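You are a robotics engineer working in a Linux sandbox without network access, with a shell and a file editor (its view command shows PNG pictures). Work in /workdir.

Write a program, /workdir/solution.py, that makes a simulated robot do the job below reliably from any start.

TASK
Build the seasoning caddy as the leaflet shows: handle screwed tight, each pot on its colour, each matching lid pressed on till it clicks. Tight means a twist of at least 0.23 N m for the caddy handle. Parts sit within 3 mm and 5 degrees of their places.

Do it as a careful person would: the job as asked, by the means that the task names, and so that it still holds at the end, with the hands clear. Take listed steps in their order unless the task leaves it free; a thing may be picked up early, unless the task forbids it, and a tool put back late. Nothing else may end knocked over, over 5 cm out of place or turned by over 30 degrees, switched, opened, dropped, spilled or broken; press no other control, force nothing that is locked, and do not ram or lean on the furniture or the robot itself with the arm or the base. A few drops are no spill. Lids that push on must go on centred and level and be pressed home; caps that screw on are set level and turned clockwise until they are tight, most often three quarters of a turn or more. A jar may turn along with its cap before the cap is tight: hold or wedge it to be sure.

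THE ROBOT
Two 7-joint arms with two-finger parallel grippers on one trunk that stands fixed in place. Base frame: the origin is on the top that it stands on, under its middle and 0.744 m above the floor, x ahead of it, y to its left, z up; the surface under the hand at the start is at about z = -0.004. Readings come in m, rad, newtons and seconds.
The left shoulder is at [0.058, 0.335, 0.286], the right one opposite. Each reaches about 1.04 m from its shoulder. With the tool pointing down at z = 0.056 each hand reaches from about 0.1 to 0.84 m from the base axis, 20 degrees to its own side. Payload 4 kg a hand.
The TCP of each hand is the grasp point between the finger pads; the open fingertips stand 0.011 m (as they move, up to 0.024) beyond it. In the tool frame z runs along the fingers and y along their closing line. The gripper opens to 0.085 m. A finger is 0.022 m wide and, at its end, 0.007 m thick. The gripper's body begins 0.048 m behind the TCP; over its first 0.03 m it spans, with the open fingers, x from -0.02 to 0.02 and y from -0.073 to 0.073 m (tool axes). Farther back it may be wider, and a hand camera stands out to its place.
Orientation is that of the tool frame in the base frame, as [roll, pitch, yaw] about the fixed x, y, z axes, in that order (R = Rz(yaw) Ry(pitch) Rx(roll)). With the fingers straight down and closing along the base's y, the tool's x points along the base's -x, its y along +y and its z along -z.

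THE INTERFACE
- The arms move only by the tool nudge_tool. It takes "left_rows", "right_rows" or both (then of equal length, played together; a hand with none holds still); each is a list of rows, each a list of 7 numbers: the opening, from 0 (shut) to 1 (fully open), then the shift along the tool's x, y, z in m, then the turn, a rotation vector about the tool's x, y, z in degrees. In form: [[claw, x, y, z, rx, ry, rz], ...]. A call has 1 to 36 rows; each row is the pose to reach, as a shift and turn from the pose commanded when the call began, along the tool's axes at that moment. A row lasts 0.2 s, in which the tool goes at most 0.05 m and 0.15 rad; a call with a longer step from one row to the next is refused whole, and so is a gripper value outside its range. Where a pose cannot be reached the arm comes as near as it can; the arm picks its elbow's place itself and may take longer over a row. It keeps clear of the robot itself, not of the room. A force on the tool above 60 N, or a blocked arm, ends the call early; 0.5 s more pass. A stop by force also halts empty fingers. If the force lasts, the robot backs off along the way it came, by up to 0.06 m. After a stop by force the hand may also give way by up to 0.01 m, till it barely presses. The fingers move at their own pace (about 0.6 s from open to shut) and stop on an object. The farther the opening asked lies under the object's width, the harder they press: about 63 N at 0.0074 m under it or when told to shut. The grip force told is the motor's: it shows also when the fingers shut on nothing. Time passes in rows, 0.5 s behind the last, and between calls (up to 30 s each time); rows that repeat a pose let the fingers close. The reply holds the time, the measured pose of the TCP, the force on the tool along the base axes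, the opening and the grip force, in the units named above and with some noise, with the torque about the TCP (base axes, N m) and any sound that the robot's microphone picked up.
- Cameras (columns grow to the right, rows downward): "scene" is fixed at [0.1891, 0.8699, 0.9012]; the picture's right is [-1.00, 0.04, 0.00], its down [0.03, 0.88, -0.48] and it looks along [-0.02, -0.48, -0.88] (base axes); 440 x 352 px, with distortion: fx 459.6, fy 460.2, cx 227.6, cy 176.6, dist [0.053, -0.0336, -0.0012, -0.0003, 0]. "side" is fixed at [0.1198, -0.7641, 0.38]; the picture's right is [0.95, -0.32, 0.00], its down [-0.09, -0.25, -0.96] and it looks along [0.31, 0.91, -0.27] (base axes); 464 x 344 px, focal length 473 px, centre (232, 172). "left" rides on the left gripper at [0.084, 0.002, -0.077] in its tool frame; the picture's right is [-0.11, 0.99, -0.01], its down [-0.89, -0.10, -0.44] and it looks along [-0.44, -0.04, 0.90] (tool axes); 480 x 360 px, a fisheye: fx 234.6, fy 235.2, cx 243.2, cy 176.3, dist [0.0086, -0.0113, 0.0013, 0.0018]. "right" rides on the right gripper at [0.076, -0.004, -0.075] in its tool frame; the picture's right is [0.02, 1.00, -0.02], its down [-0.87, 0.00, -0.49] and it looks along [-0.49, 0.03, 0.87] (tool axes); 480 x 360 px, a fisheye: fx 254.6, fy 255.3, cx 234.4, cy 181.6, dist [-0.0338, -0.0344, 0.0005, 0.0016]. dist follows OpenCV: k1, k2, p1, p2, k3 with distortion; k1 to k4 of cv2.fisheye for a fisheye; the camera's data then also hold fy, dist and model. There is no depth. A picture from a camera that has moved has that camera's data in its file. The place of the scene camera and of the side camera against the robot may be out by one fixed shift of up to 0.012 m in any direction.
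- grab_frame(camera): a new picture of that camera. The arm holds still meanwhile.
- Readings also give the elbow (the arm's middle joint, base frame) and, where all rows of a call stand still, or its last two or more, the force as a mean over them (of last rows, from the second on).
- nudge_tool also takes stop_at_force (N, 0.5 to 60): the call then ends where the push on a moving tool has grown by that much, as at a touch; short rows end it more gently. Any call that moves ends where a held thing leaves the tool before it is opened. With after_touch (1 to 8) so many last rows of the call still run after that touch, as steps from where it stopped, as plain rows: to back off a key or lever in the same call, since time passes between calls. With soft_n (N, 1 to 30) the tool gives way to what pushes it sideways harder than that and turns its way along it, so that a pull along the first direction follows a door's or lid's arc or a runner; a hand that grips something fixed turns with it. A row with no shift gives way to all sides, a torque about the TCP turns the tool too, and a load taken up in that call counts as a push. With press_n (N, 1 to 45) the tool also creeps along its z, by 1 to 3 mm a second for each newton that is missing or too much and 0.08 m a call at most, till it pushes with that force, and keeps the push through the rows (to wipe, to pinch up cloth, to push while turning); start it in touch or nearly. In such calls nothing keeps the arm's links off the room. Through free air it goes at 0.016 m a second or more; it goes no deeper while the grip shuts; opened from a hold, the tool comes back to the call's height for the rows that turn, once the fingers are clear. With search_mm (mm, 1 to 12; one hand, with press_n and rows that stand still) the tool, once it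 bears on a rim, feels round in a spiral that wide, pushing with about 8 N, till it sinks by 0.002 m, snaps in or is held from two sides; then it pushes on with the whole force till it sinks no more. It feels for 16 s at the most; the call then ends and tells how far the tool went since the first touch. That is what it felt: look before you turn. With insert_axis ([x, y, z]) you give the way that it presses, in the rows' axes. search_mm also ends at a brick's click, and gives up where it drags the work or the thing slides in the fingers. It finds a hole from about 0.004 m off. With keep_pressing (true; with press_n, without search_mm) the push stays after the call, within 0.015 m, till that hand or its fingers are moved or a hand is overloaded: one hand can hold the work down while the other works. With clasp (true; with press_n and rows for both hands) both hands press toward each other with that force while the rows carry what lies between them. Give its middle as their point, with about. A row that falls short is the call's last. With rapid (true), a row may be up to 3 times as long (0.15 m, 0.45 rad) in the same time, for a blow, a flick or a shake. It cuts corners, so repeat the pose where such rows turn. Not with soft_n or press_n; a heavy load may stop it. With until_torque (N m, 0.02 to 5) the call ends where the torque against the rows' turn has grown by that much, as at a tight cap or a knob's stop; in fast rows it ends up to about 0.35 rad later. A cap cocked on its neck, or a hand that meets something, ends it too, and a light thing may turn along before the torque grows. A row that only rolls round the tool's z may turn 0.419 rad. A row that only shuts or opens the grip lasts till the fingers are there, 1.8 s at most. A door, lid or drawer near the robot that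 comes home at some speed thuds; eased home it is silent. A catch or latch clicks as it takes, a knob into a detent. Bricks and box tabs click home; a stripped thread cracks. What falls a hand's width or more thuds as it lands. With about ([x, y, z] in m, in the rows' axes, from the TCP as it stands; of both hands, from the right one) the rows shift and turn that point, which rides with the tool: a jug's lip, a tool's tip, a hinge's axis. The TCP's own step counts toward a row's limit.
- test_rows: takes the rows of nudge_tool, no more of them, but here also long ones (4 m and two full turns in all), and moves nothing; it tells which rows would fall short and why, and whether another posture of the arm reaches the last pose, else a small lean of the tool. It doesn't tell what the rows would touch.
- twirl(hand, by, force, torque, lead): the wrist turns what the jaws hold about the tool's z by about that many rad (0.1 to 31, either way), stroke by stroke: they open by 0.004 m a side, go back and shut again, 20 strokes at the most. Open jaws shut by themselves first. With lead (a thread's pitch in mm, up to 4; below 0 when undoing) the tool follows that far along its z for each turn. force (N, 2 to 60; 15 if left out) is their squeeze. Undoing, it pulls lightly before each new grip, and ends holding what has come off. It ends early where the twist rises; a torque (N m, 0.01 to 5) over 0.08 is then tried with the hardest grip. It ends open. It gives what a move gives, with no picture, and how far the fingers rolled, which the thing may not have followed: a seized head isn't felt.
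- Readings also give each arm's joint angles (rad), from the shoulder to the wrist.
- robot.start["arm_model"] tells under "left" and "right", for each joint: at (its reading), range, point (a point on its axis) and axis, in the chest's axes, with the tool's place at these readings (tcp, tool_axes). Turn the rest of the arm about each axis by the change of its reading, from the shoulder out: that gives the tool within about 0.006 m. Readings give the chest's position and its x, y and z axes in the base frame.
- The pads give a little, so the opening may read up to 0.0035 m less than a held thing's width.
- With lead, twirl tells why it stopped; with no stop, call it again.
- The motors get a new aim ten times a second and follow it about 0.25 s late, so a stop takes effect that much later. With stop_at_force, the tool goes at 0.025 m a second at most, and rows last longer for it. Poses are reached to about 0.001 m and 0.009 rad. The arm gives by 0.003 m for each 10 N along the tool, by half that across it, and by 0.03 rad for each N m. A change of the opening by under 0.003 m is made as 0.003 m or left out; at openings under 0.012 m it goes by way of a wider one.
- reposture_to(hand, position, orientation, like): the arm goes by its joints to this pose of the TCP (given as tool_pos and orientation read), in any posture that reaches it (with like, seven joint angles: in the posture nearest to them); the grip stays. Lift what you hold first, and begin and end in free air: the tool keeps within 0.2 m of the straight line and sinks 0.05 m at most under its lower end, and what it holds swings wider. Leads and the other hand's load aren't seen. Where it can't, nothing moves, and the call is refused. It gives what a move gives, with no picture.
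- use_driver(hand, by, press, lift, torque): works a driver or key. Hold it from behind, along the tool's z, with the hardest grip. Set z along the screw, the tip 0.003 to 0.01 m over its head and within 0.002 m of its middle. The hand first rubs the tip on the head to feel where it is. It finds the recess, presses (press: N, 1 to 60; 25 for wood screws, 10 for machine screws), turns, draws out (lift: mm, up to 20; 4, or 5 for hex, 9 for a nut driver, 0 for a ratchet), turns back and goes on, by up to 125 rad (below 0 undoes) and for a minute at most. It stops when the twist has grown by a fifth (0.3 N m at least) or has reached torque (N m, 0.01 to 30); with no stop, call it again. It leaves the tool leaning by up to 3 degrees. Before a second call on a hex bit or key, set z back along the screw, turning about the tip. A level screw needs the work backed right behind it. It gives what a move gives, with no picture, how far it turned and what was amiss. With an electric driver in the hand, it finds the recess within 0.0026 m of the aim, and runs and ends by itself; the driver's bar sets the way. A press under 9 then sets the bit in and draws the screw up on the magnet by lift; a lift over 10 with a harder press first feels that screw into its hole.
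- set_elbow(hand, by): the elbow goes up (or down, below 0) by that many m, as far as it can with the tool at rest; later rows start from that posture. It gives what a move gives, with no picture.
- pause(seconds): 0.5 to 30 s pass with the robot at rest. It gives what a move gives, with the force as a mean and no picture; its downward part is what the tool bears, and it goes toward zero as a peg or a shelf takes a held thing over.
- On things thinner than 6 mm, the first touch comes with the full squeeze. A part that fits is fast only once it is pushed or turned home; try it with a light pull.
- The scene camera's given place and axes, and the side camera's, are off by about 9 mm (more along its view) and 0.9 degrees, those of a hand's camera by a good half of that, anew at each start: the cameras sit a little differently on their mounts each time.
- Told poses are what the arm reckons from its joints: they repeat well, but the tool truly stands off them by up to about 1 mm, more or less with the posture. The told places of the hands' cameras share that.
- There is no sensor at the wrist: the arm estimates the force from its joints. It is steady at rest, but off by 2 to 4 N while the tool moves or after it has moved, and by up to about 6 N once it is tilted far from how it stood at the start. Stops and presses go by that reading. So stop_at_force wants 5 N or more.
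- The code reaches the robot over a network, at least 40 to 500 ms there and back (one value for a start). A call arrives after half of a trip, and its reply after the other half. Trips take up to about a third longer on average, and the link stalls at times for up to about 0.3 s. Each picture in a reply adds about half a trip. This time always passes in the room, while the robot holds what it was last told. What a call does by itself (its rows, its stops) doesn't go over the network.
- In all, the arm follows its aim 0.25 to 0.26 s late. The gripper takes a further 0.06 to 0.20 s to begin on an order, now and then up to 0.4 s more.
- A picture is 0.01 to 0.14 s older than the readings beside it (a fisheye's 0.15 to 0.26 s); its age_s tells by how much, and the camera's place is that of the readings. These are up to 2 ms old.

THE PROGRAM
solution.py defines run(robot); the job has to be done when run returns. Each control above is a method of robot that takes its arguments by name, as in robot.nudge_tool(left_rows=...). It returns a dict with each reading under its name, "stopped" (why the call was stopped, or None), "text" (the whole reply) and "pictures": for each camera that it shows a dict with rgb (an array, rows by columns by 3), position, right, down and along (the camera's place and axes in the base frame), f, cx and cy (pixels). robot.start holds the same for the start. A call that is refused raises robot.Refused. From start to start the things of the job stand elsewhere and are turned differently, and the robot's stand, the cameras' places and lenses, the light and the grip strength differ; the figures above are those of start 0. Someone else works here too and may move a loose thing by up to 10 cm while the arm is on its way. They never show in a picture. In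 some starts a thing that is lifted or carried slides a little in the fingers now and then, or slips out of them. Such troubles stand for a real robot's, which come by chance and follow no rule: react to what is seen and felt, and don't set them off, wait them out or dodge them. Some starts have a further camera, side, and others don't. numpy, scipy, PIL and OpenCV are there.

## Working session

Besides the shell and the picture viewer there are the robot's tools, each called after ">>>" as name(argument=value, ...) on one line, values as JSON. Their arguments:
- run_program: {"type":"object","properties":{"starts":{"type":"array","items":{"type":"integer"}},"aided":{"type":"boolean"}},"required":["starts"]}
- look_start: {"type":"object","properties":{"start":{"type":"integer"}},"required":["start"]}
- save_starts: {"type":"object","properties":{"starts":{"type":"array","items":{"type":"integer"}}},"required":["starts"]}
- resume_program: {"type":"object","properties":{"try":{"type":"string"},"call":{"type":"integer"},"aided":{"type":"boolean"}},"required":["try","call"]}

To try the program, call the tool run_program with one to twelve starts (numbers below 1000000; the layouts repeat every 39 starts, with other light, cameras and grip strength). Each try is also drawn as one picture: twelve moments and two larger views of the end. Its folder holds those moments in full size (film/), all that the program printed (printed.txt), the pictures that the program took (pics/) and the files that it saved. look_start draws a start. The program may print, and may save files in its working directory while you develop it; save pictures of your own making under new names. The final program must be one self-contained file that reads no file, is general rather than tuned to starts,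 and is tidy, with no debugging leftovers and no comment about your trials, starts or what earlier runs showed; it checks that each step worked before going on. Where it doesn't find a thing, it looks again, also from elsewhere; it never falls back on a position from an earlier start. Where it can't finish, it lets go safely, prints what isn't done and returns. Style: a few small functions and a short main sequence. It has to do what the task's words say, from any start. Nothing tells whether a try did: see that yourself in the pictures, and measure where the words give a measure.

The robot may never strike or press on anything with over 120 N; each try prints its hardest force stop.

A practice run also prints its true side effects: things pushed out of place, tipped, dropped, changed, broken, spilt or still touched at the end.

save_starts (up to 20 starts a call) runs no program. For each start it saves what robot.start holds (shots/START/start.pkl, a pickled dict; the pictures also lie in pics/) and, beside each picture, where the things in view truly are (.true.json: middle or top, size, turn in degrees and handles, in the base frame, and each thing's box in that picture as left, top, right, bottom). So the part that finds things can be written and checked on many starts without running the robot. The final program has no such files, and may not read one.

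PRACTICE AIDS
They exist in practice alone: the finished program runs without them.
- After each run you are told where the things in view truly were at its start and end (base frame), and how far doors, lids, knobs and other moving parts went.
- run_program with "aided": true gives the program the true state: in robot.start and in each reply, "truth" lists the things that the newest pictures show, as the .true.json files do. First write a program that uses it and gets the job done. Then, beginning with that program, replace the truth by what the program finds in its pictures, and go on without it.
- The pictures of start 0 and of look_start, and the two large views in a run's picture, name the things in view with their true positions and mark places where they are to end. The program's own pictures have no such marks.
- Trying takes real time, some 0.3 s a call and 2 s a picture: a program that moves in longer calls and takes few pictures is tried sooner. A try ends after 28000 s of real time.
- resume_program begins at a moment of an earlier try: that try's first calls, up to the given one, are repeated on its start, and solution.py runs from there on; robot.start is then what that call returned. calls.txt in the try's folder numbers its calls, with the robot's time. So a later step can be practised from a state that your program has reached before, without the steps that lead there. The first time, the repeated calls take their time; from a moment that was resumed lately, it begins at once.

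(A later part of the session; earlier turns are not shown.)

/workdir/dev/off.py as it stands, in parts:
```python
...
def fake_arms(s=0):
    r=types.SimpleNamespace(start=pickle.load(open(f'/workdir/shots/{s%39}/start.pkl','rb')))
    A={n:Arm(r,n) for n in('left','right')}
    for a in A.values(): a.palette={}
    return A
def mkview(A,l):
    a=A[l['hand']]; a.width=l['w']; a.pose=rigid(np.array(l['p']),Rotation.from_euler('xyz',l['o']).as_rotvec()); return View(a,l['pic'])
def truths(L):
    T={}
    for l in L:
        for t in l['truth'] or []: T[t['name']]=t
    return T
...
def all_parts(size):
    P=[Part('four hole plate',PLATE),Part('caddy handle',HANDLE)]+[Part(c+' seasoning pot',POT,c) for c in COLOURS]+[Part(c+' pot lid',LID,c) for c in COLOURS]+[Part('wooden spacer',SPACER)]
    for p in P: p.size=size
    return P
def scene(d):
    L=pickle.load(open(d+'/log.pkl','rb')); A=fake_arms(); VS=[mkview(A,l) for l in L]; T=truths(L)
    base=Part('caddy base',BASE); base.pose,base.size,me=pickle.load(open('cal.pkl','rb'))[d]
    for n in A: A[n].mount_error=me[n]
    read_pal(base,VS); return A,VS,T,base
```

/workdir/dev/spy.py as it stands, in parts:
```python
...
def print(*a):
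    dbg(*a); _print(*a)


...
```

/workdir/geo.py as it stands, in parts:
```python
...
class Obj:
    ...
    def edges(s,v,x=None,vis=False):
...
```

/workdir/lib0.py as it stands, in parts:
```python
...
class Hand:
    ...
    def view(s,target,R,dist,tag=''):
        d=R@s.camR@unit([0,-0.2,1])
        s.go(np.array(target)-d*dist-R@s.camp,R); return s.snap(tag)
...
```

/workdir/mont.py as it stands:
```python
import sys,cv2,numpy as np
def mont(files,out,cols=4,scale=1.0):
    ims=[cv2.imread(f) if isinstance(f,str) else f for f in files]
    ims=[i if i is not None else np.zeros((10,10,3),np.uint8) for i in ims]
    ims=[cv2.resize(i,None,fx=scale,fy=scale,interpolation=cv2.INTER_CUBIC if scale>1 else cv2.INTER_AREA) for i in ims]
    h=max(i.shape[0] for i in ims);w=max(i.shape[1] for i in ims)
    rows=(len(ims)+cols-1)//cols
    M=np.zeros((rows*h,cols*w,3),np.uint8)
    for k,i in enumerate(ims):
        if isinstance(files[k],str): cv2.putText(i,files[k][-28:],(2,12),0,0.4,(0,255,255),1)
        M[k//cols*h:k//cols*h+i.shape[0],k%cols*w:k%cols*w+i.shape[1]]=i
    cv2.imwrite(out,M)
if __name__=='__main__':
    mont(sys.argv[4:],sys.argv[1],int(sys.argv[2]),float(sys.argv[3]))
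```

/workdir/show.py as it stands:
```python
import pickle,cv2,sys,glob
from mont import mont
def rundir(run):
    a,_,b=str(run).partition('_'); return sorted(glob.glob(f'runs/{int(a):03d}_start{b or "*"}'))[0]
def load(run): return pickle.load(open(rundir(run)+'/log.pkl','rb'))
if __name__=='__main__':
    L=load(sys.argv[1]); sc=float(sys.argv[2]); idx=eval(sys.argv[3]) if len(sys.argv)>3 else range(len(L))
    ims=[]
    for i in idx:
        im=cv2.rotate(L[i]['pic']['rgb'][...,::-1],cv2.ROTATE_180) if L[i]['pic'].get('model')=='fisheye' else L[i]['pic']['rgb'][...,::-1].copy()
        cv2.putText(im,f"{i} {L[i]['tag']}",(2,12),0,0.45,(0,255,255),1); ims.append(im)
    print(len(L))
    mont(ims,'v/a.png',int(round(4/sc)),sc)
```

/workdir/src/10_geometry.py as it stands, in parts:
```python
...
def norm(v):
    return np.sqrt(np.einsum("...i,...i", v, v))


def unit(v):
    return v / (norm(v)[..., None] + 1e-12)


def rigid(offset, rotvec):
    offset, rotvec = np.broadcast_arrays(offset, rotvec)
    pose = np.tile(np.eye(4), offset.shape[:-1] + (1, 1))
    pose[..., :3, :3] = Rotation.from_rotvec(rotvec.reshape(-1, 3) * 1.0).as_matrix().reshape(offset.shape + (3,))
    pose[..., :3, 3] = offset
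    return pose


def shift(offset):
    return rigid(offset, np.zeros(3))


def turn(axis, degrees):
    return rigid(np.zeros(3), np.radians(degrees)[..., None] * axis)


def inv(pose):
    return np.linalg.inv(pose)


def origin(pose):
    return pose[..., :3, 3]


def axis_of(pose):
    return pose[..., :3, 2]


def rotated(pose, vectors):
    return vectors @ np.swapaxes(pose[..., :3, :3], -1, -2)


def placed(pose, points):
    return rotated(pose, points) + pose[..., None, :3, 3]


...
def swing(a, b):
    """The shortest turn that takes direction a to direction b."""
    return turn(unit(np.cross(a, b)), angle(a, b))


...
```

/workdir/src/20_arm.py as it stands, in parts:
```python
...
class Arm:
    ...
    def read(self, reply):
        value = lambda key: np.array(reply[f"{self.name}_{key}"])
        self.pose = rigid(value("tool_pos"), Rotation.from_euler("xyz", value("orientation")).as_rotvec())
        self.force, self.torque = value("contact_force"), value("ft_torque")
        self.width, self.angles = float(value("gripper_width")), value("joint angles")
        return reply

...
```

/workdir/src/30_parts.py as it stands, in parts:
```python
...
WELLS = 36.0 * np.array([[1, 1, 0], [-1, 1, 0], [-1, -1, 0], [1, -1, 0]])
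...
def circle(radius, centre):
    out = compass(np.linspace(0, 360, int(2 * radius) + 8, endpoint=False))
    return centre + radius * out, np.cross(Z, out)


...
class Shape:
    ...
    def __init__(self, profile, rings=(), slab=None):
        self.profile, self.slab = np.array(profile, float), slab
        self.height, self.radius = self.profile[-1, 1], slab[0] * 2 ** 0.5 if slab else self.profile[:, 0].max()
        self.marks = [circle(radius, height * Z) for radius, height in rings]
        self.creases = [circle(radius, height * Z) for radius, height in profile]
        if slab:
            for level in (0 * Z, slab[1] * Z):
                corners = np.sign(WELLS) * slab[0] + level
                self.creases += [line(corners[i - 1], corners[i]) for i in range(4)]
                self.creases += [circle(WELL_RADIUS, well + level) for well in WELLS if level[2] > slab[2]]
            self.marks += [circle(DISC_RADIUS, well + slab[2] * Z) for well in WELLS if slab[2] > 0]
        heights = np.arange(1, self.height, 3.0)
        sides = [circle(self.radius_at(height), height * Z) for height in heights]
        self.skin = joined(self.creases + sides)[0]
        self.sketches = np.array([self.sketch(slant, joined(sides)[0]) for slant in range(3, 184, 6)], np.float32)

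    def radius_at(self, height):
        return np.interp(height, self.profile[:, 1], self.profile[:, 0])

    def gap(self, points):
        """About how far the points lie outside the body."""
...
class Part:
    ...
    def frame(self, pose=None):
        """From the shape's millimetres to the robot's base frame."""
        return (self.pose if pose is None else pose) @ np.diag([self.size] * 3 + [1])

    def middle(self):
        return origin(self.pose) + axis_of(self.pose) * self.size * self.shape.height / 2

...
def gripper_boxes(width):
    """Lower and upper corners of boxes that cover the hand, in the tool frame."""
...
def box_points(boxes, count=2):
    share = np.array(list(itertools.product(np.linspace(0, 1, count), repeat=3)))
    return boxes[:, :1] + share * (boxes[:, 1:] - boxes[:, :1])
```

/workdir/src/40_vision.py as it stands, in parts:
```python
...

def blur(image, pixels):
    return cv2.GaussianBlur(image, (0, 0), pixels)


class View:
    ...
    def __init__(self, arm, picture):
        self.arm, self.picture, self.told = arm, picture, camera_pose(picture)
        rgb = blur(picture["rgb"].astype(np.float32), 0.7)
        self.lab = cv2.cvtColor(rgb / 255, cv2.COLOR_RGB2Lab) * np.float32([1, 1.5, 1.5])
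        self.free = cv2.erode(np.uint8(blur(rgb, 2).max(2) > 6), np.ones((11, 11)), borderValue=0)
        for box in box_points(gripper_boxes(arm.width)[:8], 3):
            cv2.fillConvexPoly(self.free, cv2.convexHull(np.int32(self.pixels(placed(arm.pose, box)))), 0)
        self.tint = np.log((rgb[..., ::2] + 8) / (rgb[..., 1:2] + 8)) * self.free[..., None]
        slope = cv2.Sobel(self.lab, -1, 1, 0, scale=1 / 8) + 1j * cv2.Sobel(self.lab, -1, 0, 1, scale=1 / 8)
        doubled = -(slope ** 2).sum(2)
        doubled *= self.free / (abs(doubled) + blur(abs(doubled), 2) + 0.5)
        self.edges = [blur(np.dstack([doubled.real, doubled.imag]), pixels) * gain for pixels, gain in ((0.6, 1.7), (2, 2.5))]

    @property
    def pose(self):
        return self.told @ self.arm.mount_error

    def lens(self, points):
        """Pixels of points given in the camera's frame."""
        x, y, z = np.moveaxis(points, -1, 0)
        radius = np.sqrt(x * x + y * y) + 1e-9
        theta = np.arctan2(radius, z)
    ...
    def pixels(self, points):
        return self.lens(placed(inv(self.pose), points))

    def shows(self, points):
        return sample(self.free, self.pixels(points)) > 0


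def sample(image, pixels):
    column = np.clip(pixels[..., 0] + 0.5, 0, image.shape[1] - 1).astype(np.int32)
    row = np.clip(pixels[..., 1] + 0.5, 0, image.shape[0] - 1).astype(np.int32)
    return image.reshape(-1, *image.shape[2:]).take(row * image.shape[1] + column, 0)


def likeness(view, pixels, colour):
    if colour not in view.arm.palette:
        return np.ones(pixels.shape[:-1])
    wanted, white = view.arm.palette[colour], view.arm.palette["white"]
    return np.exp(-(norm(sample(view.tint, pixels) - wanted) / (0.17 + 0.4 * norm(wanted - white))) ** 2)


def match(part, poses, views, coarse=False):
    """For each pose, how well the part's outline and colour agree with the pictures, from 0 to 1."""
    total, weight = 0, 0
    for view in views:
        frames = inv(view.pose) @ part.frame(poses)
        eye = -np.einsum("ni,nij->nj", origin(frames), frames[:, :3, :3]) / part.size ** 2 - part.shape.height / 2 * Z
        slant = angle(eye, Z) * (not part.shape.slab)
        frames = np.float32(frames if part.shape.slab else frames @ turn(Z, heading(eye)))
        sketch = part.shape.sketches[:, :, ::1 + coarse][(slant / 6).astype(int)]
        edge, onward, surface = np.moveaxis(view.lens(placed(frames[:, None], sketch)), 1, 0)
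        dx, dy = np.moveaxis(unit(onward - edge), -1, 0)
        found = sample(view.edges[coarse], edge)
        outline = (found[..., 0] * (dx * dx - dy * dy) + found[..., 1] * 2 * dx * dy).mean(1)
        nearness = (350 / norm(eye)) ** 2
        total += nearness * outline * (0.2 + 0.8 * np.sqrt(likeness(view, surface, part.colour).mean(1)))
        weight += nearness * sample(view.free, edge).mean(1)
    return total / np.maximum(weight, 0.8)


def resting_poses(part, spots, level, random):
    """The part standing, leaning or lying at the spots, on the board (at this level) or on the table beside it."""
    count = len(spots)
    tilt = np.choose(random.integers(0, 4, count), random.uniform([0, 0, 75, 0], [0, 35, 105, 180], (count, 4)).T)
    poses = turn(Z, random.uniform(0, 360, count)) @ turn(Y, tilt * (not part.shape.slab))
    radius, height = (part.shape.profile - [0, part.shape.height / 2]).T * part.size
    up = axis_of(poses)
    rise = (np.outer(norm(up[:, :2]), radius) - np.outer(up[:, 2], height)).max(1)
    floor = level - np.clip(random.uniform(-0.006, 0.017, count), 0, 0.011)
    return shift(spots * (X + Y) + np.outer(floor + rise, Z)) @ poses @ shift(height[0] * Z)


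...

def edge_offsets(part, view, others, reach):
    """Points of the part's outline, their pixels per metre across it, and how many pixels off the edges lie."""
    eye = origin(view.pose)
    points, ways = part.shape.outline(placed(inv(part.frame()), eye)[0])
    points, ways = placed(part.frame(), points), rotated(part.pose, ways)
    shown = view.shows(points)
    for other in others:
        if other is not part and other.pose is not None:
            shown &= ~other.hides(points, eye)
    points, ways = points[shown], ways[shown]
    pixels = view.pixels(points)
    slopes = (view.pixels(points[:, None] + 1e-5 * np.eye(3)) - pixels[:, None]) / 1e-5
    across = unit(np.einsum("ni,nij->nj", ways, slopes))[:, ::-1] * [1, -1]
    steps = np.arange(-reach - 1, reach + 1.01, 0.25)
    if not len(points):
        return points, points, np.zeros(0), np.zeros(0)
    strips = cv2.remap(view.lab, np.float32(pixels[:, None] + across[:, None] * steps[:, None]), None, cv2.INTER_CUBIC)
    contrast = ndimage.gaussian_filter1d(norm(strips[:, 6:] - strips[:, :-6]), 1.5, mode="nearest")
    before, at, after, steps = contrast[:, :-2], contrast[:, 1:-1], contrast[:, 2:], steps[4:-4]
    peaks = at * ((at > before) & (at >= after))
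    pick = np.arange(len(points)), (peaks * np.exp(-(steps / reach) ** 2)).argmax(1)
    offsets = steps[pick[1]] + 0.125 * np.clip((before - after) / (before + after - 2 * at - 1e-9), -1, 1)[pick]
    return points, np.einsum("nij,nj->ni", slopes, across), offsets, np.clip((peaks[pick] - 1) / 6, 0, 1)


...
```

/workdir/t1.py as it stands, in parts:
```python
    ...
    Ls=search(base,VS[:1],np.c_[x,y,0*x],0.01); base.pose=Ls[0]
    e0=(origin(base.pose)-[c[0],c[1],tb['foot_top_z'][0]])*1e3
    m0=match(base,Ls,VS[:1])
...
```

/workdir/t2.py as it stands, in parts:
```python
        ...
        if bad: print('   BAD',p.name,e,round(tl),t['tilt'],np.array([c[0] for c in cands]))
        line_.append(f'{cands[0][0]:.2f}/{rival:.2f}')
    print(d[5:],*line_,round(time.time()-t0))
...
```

View /workdir/v/a.png

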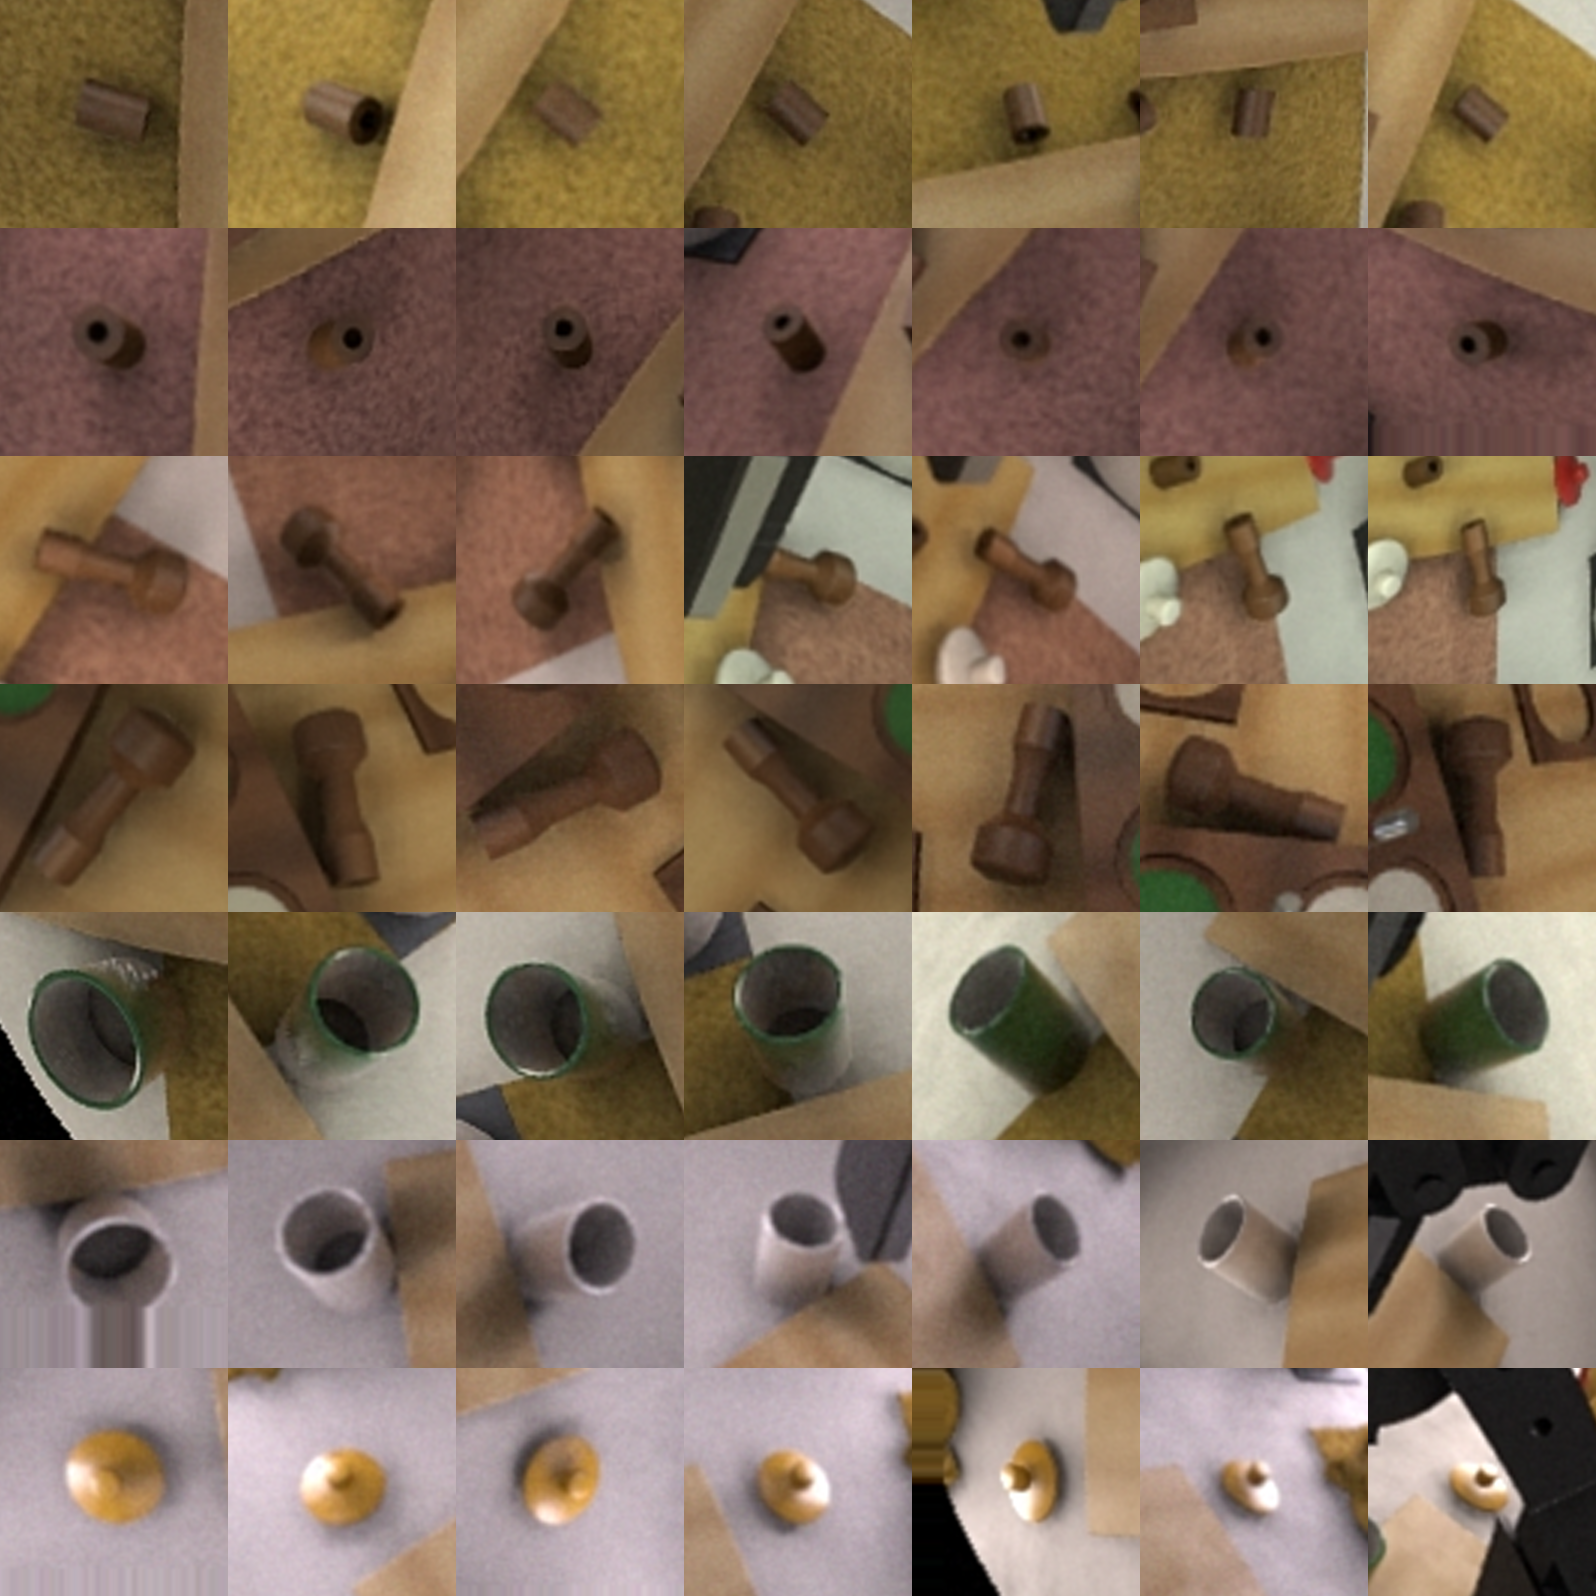

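```bash
cd /workdir && python3 - <<'E'
s=open('src/40_vision.py').read()
a=s.index('        rgb = blur(picture'); b=s.index('    @property')
s=s[:a]+'''        rgb = blur(picture["rgb"].astype(np.float32), 0.8)
        self.free = cv2.erode(np.uint8(blur(rgb, 2).max(2) > 6), np.ones((11, 11)), borderValue=0)
        for box in box_points(gripper_boxes(arm.width)[:8], 3):
            cv2.fillConvexPoly(self.free, cv2.convexHull(np.int32(self.pixels(placed(arm.pose, box)))), 0)
        self.tones = np.log(rgb + 16) @ np.float32([[0.3, 1, 0], [0.5, -1, -1], [0.2, 0, 1]])
        self.tint = self.tones[..., 1:] + 9 * (self.free == 0)[..., None]
        slope = cv2.Sobel(self.tones, -1, 1, 0, scale=1 / 8) + 1j * cv2.Sobel(self.tones, -1, 0, 1, scale=1 / 8)
        doubled = -(slope ** 2).sum(2)
        doubled *= self.free / (abs(doubled) + blur(abs(doubled), 2) + FLOOR)
        self.edges = [blur(np.dstack([doubled.real, doubled.imag]), pixels) * gain for pixels, gain in ((0.6, 1.7), (2, 2.5))]

'''+s[b:]
s=s.replace('view.lab','view.tones').replace('np.clip((peaks[pick] - 1) / 6, 0, 1)','np.clip(peaks[pick] / 0.15 - 0.15, 0, 1)').replace('def blur(','FLOOR = 3e-4\ndef blur(')
a=s.index('def resting_poses'); b=s.index('def edge_offsets')
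s=s[:a]+'''def rested(part, poses, level):
    """The poses, raised or lowered to rest on the board (at this level) or on the table beside it."""
    radius, height = part.shape.profile.T * part.size
    up = axis_of(poses)
    lowest = origin(poses)[..., 2:] + (up[..., 2:] * height - norm(up[..., :2])[..., None] * radius).min(-1, keepdims=True)
    return shift((np.clip(lowest, level - 0.013, level + 0.001) - lowest) * Z) @ poses


def nearest(views, point, count):
    seen = [view for view in views if view.shows(point + 0.015 * np.sign(WELLS)).mean() > 0.6]
    return sorted(seen, key=lambda view: norm(origin(view.pose) - point))[:count]


def search(part, views, spots, level):
    """The poses (standing, leaning or lying) at the spots that agree best with the pictures."""
    random = np.random.default_rng(0)
    spots, centre = spots * (X + Y) + (level + 0.01) * Z, shift(part.size * part.shape.height / 2 * Z)
    clues = sum(likeness(view, view.pixels(spots), part.colour)
                * sample(blur(norm(view.edges[1]), 8) * view.free, view.pixels(spots)) for view in views)
    spots = spots[np.argsort(-clues / (0.5 + sum(view.shows(spots) for view in views)))]
    for count, tries in ((1200, 8), (300, 32), (60, 128)):
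        spots = spots[:count]
        shape = len(spots), tries
        tilt = random.uniform(np.resize([0, 75, 0, 0, 80, 0, 85, 35], tries), np.resize([0, 105, 35, 0, 95, 35, 90, 190], tries), shape)
        poses = shift(spots[:, None] + random.uniform(-1, 1, shape + (3,)) * [0.005, 0.005, 0.03])
        poses = poses @ turn(Z, random.uniform(0, 360, shape)) @ turn(Y, tilt * (not part.shape.slab)) @ inv(centre)
        poses = best_of(part, rested(part, poses, level), views, True)
        spots = origin(poses @ centre)
    alike = (norm(spots[:, None] - spots) < 0.01) & (axis_of(poses) @ axis_of(poses).T > 0.9)
    poses = poses[~np.tril(alike, -1).any(1)]
    wobble = np.array([0.02, 0.02, 0.08] if part.shape.slab else [0.15] * 3)
    for spread in np.geomspace(1, 0.15, 9):
        poses = poses[:int(3 + 20 * spread), None]
        steps = random.normal(0, spread, (2, len(poses), 50, 3)) * (np.arange(50) > 0)[:, None]
        poses = poses @ centre @ rigid(steps[0] * 0.004, steps[1] * wobble) @ inv(centre)
        poses = best_of(part, rested(part, poses, level), views, bool(spread > 0.6))
    return poses


def best_of(part, poses, views, coarse):
    """The best pose of each row of poses, the best first."""
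    batches = np.array_split(poses.reshape(-1, 4, 4), poses.size // 16000 + 1)
    scores = np.concatenate([match(part, batch, views, coarse) for batch in batches]).reshape(len(poses), -1)
    order = np.argsort(-scores.max(1))
    return poses[order, scores.argmax(1)[order]]


'''+s[b:]
s=s.replace("    return total / np.maximum(weight, 0.8)","    return total / np.maximum(weight, 0.8) * np.where(poses[:, 2, 2] < -0.4, 0.75, 1)")
open('src/40_vision.py','w').write(s)
s=open('src/30_parts.py').read()
s=s.replace("self.marks = [circle(radius, height * Z) for radius, height in rings]","self.marks = [circle(radius, height * Z) for radius, height in 2 * rings]")
open('src/30_parts.py','w').write(s)
s=open('t2.py').read()
s=s.replace(",8000)",")").replace("        line_.append","        S=S[p.shape.gap(placed(inv(p.frame()),S*(X+Y)+Z*(p.middle()[2] if not p.shape.slab else p.pose[2,3]+.003)))>8] if not p.shape.slab else S[abs(placed(inv(p.frame()),S))[:,:2].max(1)>79]\n        line_.append")
open('t2.py','w').write(s)
E
(python3 t2.py 0 > o0.txt 2>&1 & python3 t2.py 1 > o1.txt 2>&1; wait); cat o0.txt o1.txt
```

```text
   BAD green seasoning pot [0.96 1.69 0.43] 5 0 [0.47 0.46 0.32 0.21 0.18 0.16]
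   BAD red pot lid [-0.49  0.33 -0.32] 29 24 [0.49 0.49 0.48 0.06 0.05 0.  ]
   BAD yellow pot lid [ 0.37 -0.26 -4.08] 19 21 [0.7 0.7 0.7 0.7 0.7 0.7]
012_start25 0.89/0.24 0.57/0.29 0.47/0.32 0.49/0.17 0.72/0.20 0.67/0.37 0.73/0.53 0.49/0.06 0.70/0.00 0.50/0.29 0.63/0.30 14
   BAD red seasoning pot [-0.99  0.79 -2.8 ] 20 23 [0.58 0.58 0.57 0.22 0.19 0.16]
   BAD yellow pot lid [-0.54 -0.96 -3.37] 2 0 [0.65 0.65 0.64 0.15 0.14 0.12]
013_start0 0.84/0.34 0.60/0.28 0.48/0.26 0.58/0.22 0.70/0.34 0.65/0.41 0.70/0.50 0.63/0.35 0.65/0.15 0.84/0.33 0.68/0.32 14
   BAD green seasoning pot [ 0.99 -0.15  4.  ] 3 0 [0.43 0.41 0.4  0.1  0.06 0.05]
   BAD red seasoning pot [-0.44  0.35  3.06] 1 0 [0.44 0.43 0.43 0.21 0.19 0.16]
   BAD green pot lid [-0.34 -0.17 -3.19] 20 22 [0.68 0.67 0.32 0.17 0.16 0.13]
013_start16 0.86/0.17 0.63/0.34 0.43/0.10 0.44/0.21 0.51/0.16 0.54/0.35 0.68/0.17 0.57/0.25 0.65/0.39 0.80/0.44 0.80/0.34 14
   BAD green seasoning pot [-0.31  3.51 -0.63] 4 0 [0.45 0.45 0.45 0.15 0.15 0.1 ]
013_start21 0.83/0.24 0.66/0.42 0.45/0.15 0.67/0.22 0.65/0.23 0.53/0.32 0.67/0.41 0.67/0.35 0.68/0.36 0.87/0.36 0.61/0.28 14
   BAD yellow seasoning pot [ 3.4   0.28 -2.68] 94 90 [0.69 0.69 0.69 0.33 0.32 0.21]
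   BAD white pot lid [  0.73  -0.21 -11.57] 178 0 [0.45 0.44 0.3  0.25 0.22 0.08]
   BAD wooden spacer [ 144.64 -410.56    5.14] 82 0 [0.4  0.36 0.33 0.31 0.27 0.26]
013_start26 0.93/0.23 0.70/0.36 0.47/0.14 0.44/0.31 0.69/0.33 0.67/0.34 0.60/0.00 0.55/0.16 0.39/0.36 0.45/0.30 0.40/0.40 13
013_start31 0.86/0.28 0.65/0.45 0.55/0.39 0.50/0.30 0.57/0.25 0.62/0.43 0.65/0.11 0.67/0.28 0.54/0.26 0.74/0.34 0.55/0.28 12
   BAD yellow seasoning pot [3.01 0.15 0.55] 11 12 [0.72 0.71 0.71 0.71 0.71 0.71]
013_start37 0.82/0.16 0.71/0.32 0.51/0.23 0.59/0.33 0.72/0.00 0.56/0.34 0.80/0.37 0.69/0.29 0.61/0.39 0.80/0.18 0.63/0.34 12
   BAD green seasoning pot [ 1.32  3.77 -1.57] 3 0 [0.48 0.48 0.47 0.23 0.18 0.12]
   BAD white seasoning pot [-0.64 -0.17 -1.07] 4 0 [0.61 0.59 0.55 0.29 0.27 0.26]
   BAD red pot lid [-0.02 -1.54 -2.55] 9 0 [0.35 0.34 0.27 0.27 0.26 0.26]
   BAD yellow pot lid [-2.05 -1.21 -2.99] 1 0 [0.52 0.52 0.52 0.14 0.12 0.08]
   BAD wooden spacer [ -5.07 223.24   3.72] 75 90 [0.33 0.32 0.28 0.27 0.15 0.1 ]
012_start8 0.78/0.31 0.46/0.32 0.48/0.23 0.53/0.16 0.53/0.18 0.61/0.29 0.67/0.18 0.35/0.27 0.52/0.14 0.76/0.36 0.33/0.33 14
   BAD green seasoning pot [1.98 1.31 1.98] 4 0 [0.44 0.44 0.44 0.16 0.14 0.12]
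013_start14 0.84/0.30 0.60/0.36 0.44/0.16 0.57/0.23 0.48/0.32 0.69/0.37 0.78/0.12 0.60/0.19 0.73/0.13 0.83/0.26 0.68/0.35 13
   BAD white seasoning pot [-1.36 -0.99  0.47] 5 0 [0.55 0.54 0.35 0.26 0.24 0.23]
   BAD red pot lid [ 0.63 -0.26 -3.04] 1 0 [0.69 0.31 0.31 0.28 0.26 0.24]
013_start2 0.80/0.31 0.57/0.32 0.48/0.31 0.52/0.29 0.69/0.32 0.55/0.35 0.73/0.15 0.69/0.28 0.44/0.21 0.71/0.45 0.63/0.39 13
   BAD wooden spacer [ 59.59 260.95  -1.44] 106 90 [0.44 0.37 0.33 0.32 0.29 0.24]
013_start24 0.84/0.29 0.64/0.33 0.46/0.18 0.51/0.24 0.63/0.26 0.63/0.41 0.78/0.14 0.65/0.13 0.71/0.37 0.67/0.41 0.44/0.44 12
013_start29 0.83/0.27 0.67/0.26 0.40/0.35 0.57/0.22 0.68/0.21 0.72/0.44 0.72/0.13 0.49/0.41 0.67/0.31 0.90/0.53 0.58/0.50 12
   BAD green seasoning pot [-1.4   1.85 -2.76] 15 17 [0.54 0.53 0.53 0.25 0.19 0.13]
   BAD yellow seasoning pot [-2.14 -1.41  0.01] 4 0 [0.5  0.5  0.5  0.2  0.18 0.16]
   BAD yellow pot lid [-1.37 -0.94 -2.68] 24 26 [0.68 0.45 0.29 0.13 0.11 0.11]
013_start33 0.80/0.37 0.50/0.39 0.54/0.25 0.52/0.30 0.50/0.20 0.61/0.33 0.67/0.28 0.73/0.15 0.68/0.45 0.61/0.32 0.64/0.32 13
```

```bash
cd /workdir && cat > t4.py <<'E'
exec(open('dev/off.py').read())
L=load(10); A=fake_arms(13); ims=[]
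for i,l in enumerate(L):
    l['w']=.085; l['o']=Rotation.from_matrix(l['R']).as_euler('xyz')
for i in (9,10,11,13,14,20):
    v=mkview(A,L[i]); T=truths(L[:i+1]); t=T['white pot lid']; c=np.array(t['centre'])
    ex=unit(np.cross(c-origin(v.pose),Z)); g=(np.arange(600)-300)*.125e-3*1.033
    P=c+g[None,:,None]*ex-g[60:-60,None,None]*Z
    im=cv2.remap(v.picture['rgb'][...,::-1],np.float32(v.pixels(P)),None,cv2.INTER_CUBIC)
    im=cv2.normalize(np.sqrt(im.astype(np.float32)),None,0,255,cv2.NORM_MINMAX).astype(np.uint8)
    for k in range(0,600,40):
        for j in range(0,480,40): cv2.circle(im,(k+20,j),1,(0,0,255),-1)
    print(i,(origin(v.pose)-c)*1e3,t['size']); ims.append(im)
mont(ims,'v/a.png',3)
E
python3 t4.py
```

```text
9 [  5.6 -75.8 155.2] [0.053, 0.053, 0.03]
10 [  4.6 -75.2 105.7] [0.053, 0.053, 0.03]
11 [-74.9  -6.5 105.3] [0.053, 0.053, 0.03]
13 [   0.1 -159.   -20.7] [0.053, 0.053, 0.03]
14 [   0.  -159.2   19.4] [0.053, 0.053, 0.03]
20 [ -16.9 -291.5   56. ] [0.053, 0.053, 0.03]
```

View /workdir/v/a.png

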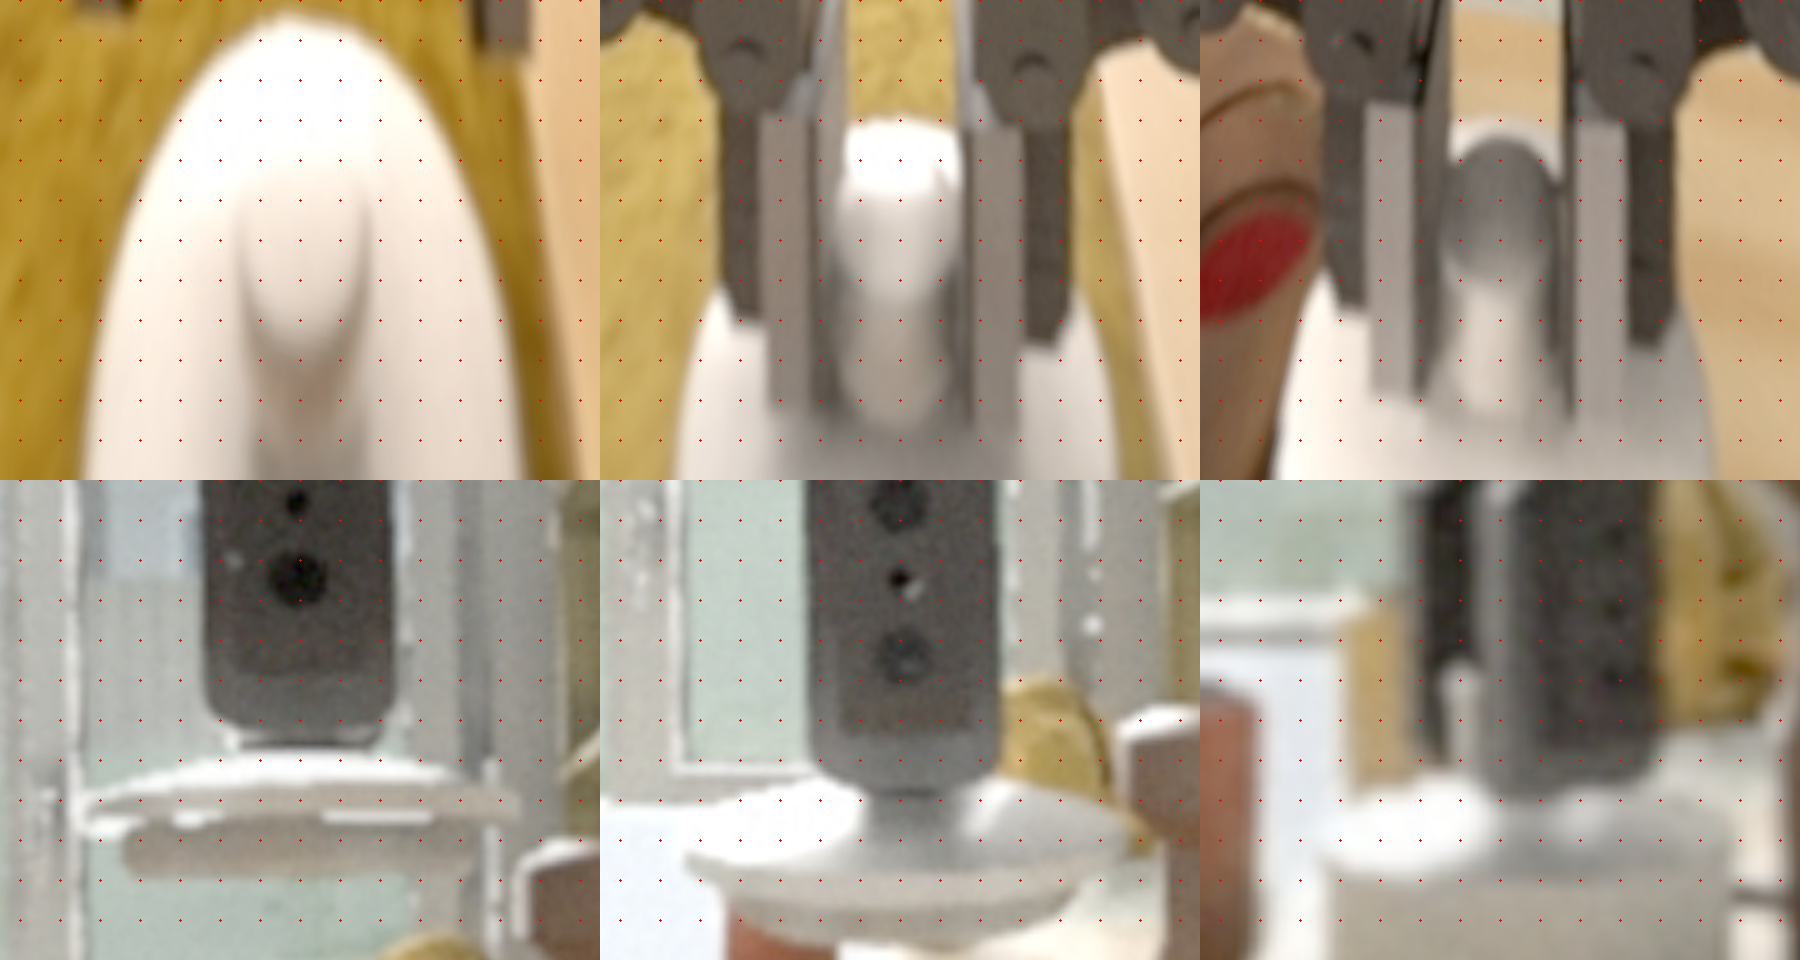

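```bash
cd /workdir && python3 t1.py | grep -o "err.*" | tr '\n' ' '; cat > t5.py <<'E'
exec(open('dev/off.py').read())
from collections import defaultdict
F={**pickle.load(open('found0.pkl','rb')),**pickle.load(open('found1.pkl','rb'))}
G=defaultdict(list)
def collect(p,views,others,key):
    for v in views:
        P,S,o,w=edge_offsets(p,v,others,2.5); Q=placed(inv(p.frame()),P); S=rotated(inv(p.pose),S)*p.size
        for q,s,oo,ww in zip(Q,S,o,w):
            r=np.hypot(q[0],q[1]); d=unit(q*(X+Y))
            if p.shape.slab and r>11:
                if abs(abs(q[:2]).max()-p.shape.slab[0])<1e-3: r=p.shape.slab[0]; i=abs(q[:2]).argmax(); d=np.eye(3)[i]*np.sign(q[i])
                else: e=(q-np.sign(q)*36)*(X+Y); r=norm(e); d=unit(e); G[key,'c',round(r,1),0].append((s@(np.sign(q)*(X+Y)),0,oo,ww))
            pr=p.shape.profile; z=round(q[2],1)
            if abs(r-p.shape.radius_at(q[2]))<1e-3 and abs(pr[:,1]-q[2]).min()>1e-3: k=('flank',0,int(z//6*6+3))
            else: k=('ring',round(r,1),z+0)
            G[(key,)+k].append((s@d,s[2]*(k[0]=='ring'),oo,ww))
for d in F:
    A,VS,T,base=scene(d); P=all_parts(base.size)
    for p in P: p.pose=F[d][p.name]
    collect(base,nearest(VS,base.middle(),10),P,'base')
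    dz=0
    for p in P:
        t=T[p.name]
        if norm(p.middle()-t['centre'])>.006: continue
        nv=nearest(VS,p.middle(),5)
        if t['tilt']==0:
            p.pose=shift(np.r_[p.middle()[:2],t['foot_top_z'][0]+dz])@swing(axis_of(p.pose),Z)@shift(-origin(p.pose))@p.pose
            fit([p],nv,P,doubt=(np.array([.003,.003,1e-6]),np.array([1e-6,1e-6,.1])))
        elif p.shape is not HANDLE: continue
        collect(p,nv,P,p.name.split()[-1])
for k in sorted(G):
    a=np.array(G[k]); x=np.zeros(2)
    if len(a)<60: continue
    for _ in range(8):
        w=a[:,3]/(1+((a[:,2]-a[:,:2]@x)/.7)**2); x=np.linalg.solve((a[:,:2].T*w)@a[:,:2]+np.eye(2),(a[:,:2].T*w)@a[:,2])
    print(*k,len(a),x,round(np.median(abs(a[:,2]-a[:,:2]@x)),2))
E
python3 t5.py
```

```text
err [-76.58   7.44   0.61] -0.3 161.1 0.162 0.5 err [0.14 0.   1.64] -0.3 145.5 0.146 0.6 err [-74.2   -5.42  -0.07] -0.2 155.3 0.157 0.6 err [-0.14  0.56  1.23] 0.1 141.7 0.143 0.6 err [ 4.74 67.47  2.  ] -0.6 139.6 0.141 0.6 err [ 0.52 -0.43  1.09] 0.4 139.1 0.14 0.7 err [-1.52  0.32  1.52] -0.1 141.1 0.142 0.6 err [0.09 0.55 1.51] -0.4 144.7 0.146 0.6 err [11.98 69.06  2.53] -0.2 147.3 0.148 0.6 err [-0.12  0.54  0.99] -0.2 156.0 0.157 0.6 err [-0.3  -0.32  0.58] 0.5 143.3 0.144 0.6 err [-0.12 -0.42  0.95] 0.2 152.0 0.153 0.6 err [-0.55 -0.51  0.92] 0.5 161.4 0.162 0.6 base c 21.0 0 24988 [0.2 0. ] 0.4
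base flank 0 75 376 [0.64 0.  ] 0.72
base flank 0 81 393 [0.71 0.  ] 0.6
base ring 3.3 84.0 929 [ 0.41 -0.68] 0.46
base ring 4.0 68.0 126 [0.05 0.73] 0.5
base ring 21.0 13.3 24988 [0.28 0.3 ] 0.38
base ring 75 0.0 6469 [0.13 1.5 ] 0.39
base ring 75 18.0 19594 [ 0.28 -1.14] 0.32
handle flank 0 3 255 [-0.36  0.  ] 0.37
handle flank 0 9 383 [-0.28  0.  ] 0.29
handle flank 0 15 257 [-0.22  0.  ] 0.32
handle flank 0 21 257 [-0.11  0.  ] 0.35
handle flank 0 27 254 [0.02 0.  ] 0.35
handle flank 0 33 256 [-0.18  0.  ] 0.38
handle flank 0 39 381 [-0.19  0.  ] 0.44
handle flank 0 45 205 [-0.27  0.  ] 0.55
handle flank 0 51 364 [-0.96  0.  ] 0.43
handle flank 0 57 377 [-0.59  0.  ] 0.38
handle flank 0 63 254 [-0.46  0.  ] 0.39
handle flank 0 69 370 [-0.49  0.  ] 0.34
handle flank 0 75 236 [-0.5  0. ] 0.34
handle ring 4.2 0.0 904 [ 0.58 -0.13] 0.62
handle ring 7.5 26.0 156 [ 0.23 -0.06] 0.45
handle ring 7.5 46.0 88 [0.13 0.71] 0.57
handle ring 10.5 0.0 1054 [-0.73  0.68] 0.35
handle ring 10.5 18.0 309 [-0.28 -0.13] 0.42
handle ring 11.0 74.0 746 [-0.19 -0.6 ] 0.38
handle ring 16.0 55.0 542 [-0.75  0.54] 0.45
handle ring 16.0 70.0 650 [-0.77  0.17] 0.31
lid flank 0 9 785 [-0.19  0.  ] 0.35
lid ring 8.4 29.0 10228 [-0.33 -1.41] 0.5
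lid ring 21.5 0.0 612 [0.65 2.49] 0.42
lid ring 25.8 6.0 5661 [-0.17  1.05] 0.34
lid ring 25.8 9.0 7405 [-0.14 -0.72] 0.33
plate c 26.5 0 16203 [0.17 0.  ] 0.27
plate ring 4.2 24.0 2080 [-0.99  0.11] 0.25
plate ring 10.5 24.0 149 [ 0.29 -0.75] 0.59
plate ring 26.5 0.0 9120 [-0.37  0.3 ] 0.27
plate ring 26.5 5.0 7083 [-0.34 -0.73] 0.27
plate ring 71 0.0 4399 [ 0.09 -0.41] 0.25
plate ring 71 5.0 8568 [ 0.2  -0.71] 0.23
pot flank 0 3 850 [0.06 0.  ] 0.51
pot flank 0 9 851 [0.06 0.  ] 0.58
pot flank 0 15 849 [-0.04  0.  ] 0.68
pot flank 0 21 848 [-0.19  0.  ] 0.86
pot flank 0 27 846 [-0.49  0.  ] 0.95
pot flank 0 33 839 [-0.8  0. ] 0.9
pot flank 0 39 837 [-0.76  0.  ] 0.78
pot flank 0 45 833 [-0.48  0.  ] 0.65
pot flank 0 51 829 [-0.14  0.  ] 0.58
pot flank 0 57 826 [0.12 0.  ] 0.5
pot flank 0 63 409 [0.21 0.  ] 0.52
pot ring 22.0 62.0 21682 [-0.27  0.65] 0.44
pot ring 25.0 0.0 5883 [0.01 1.27] 0.51
pot ring 25.0 62.0 7249 [ 0.22 -0.91] 0.66
spacer flank 0 3 160 [-0.7  0. ] 0.26
spacer flank 0 9 159 [-0.52  0.  ] 0.28
spacer flank 0 15 158 [-0.27  0.  ] 0.31
spacer flank 0 21 158 [-0.23  0.  ] 0.24
spacer flank 0 27 79 [-0.27  0.  ] 0.22
spacer ring 4.2 26.0 1276 [-1.08  0.36] 0.28
spacer ring 10.5 0.0 624 [-0.71  0.41] 0.29
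spacer ring 10.5 26.0 674 [-0.23  0.3 ] 0.29
```

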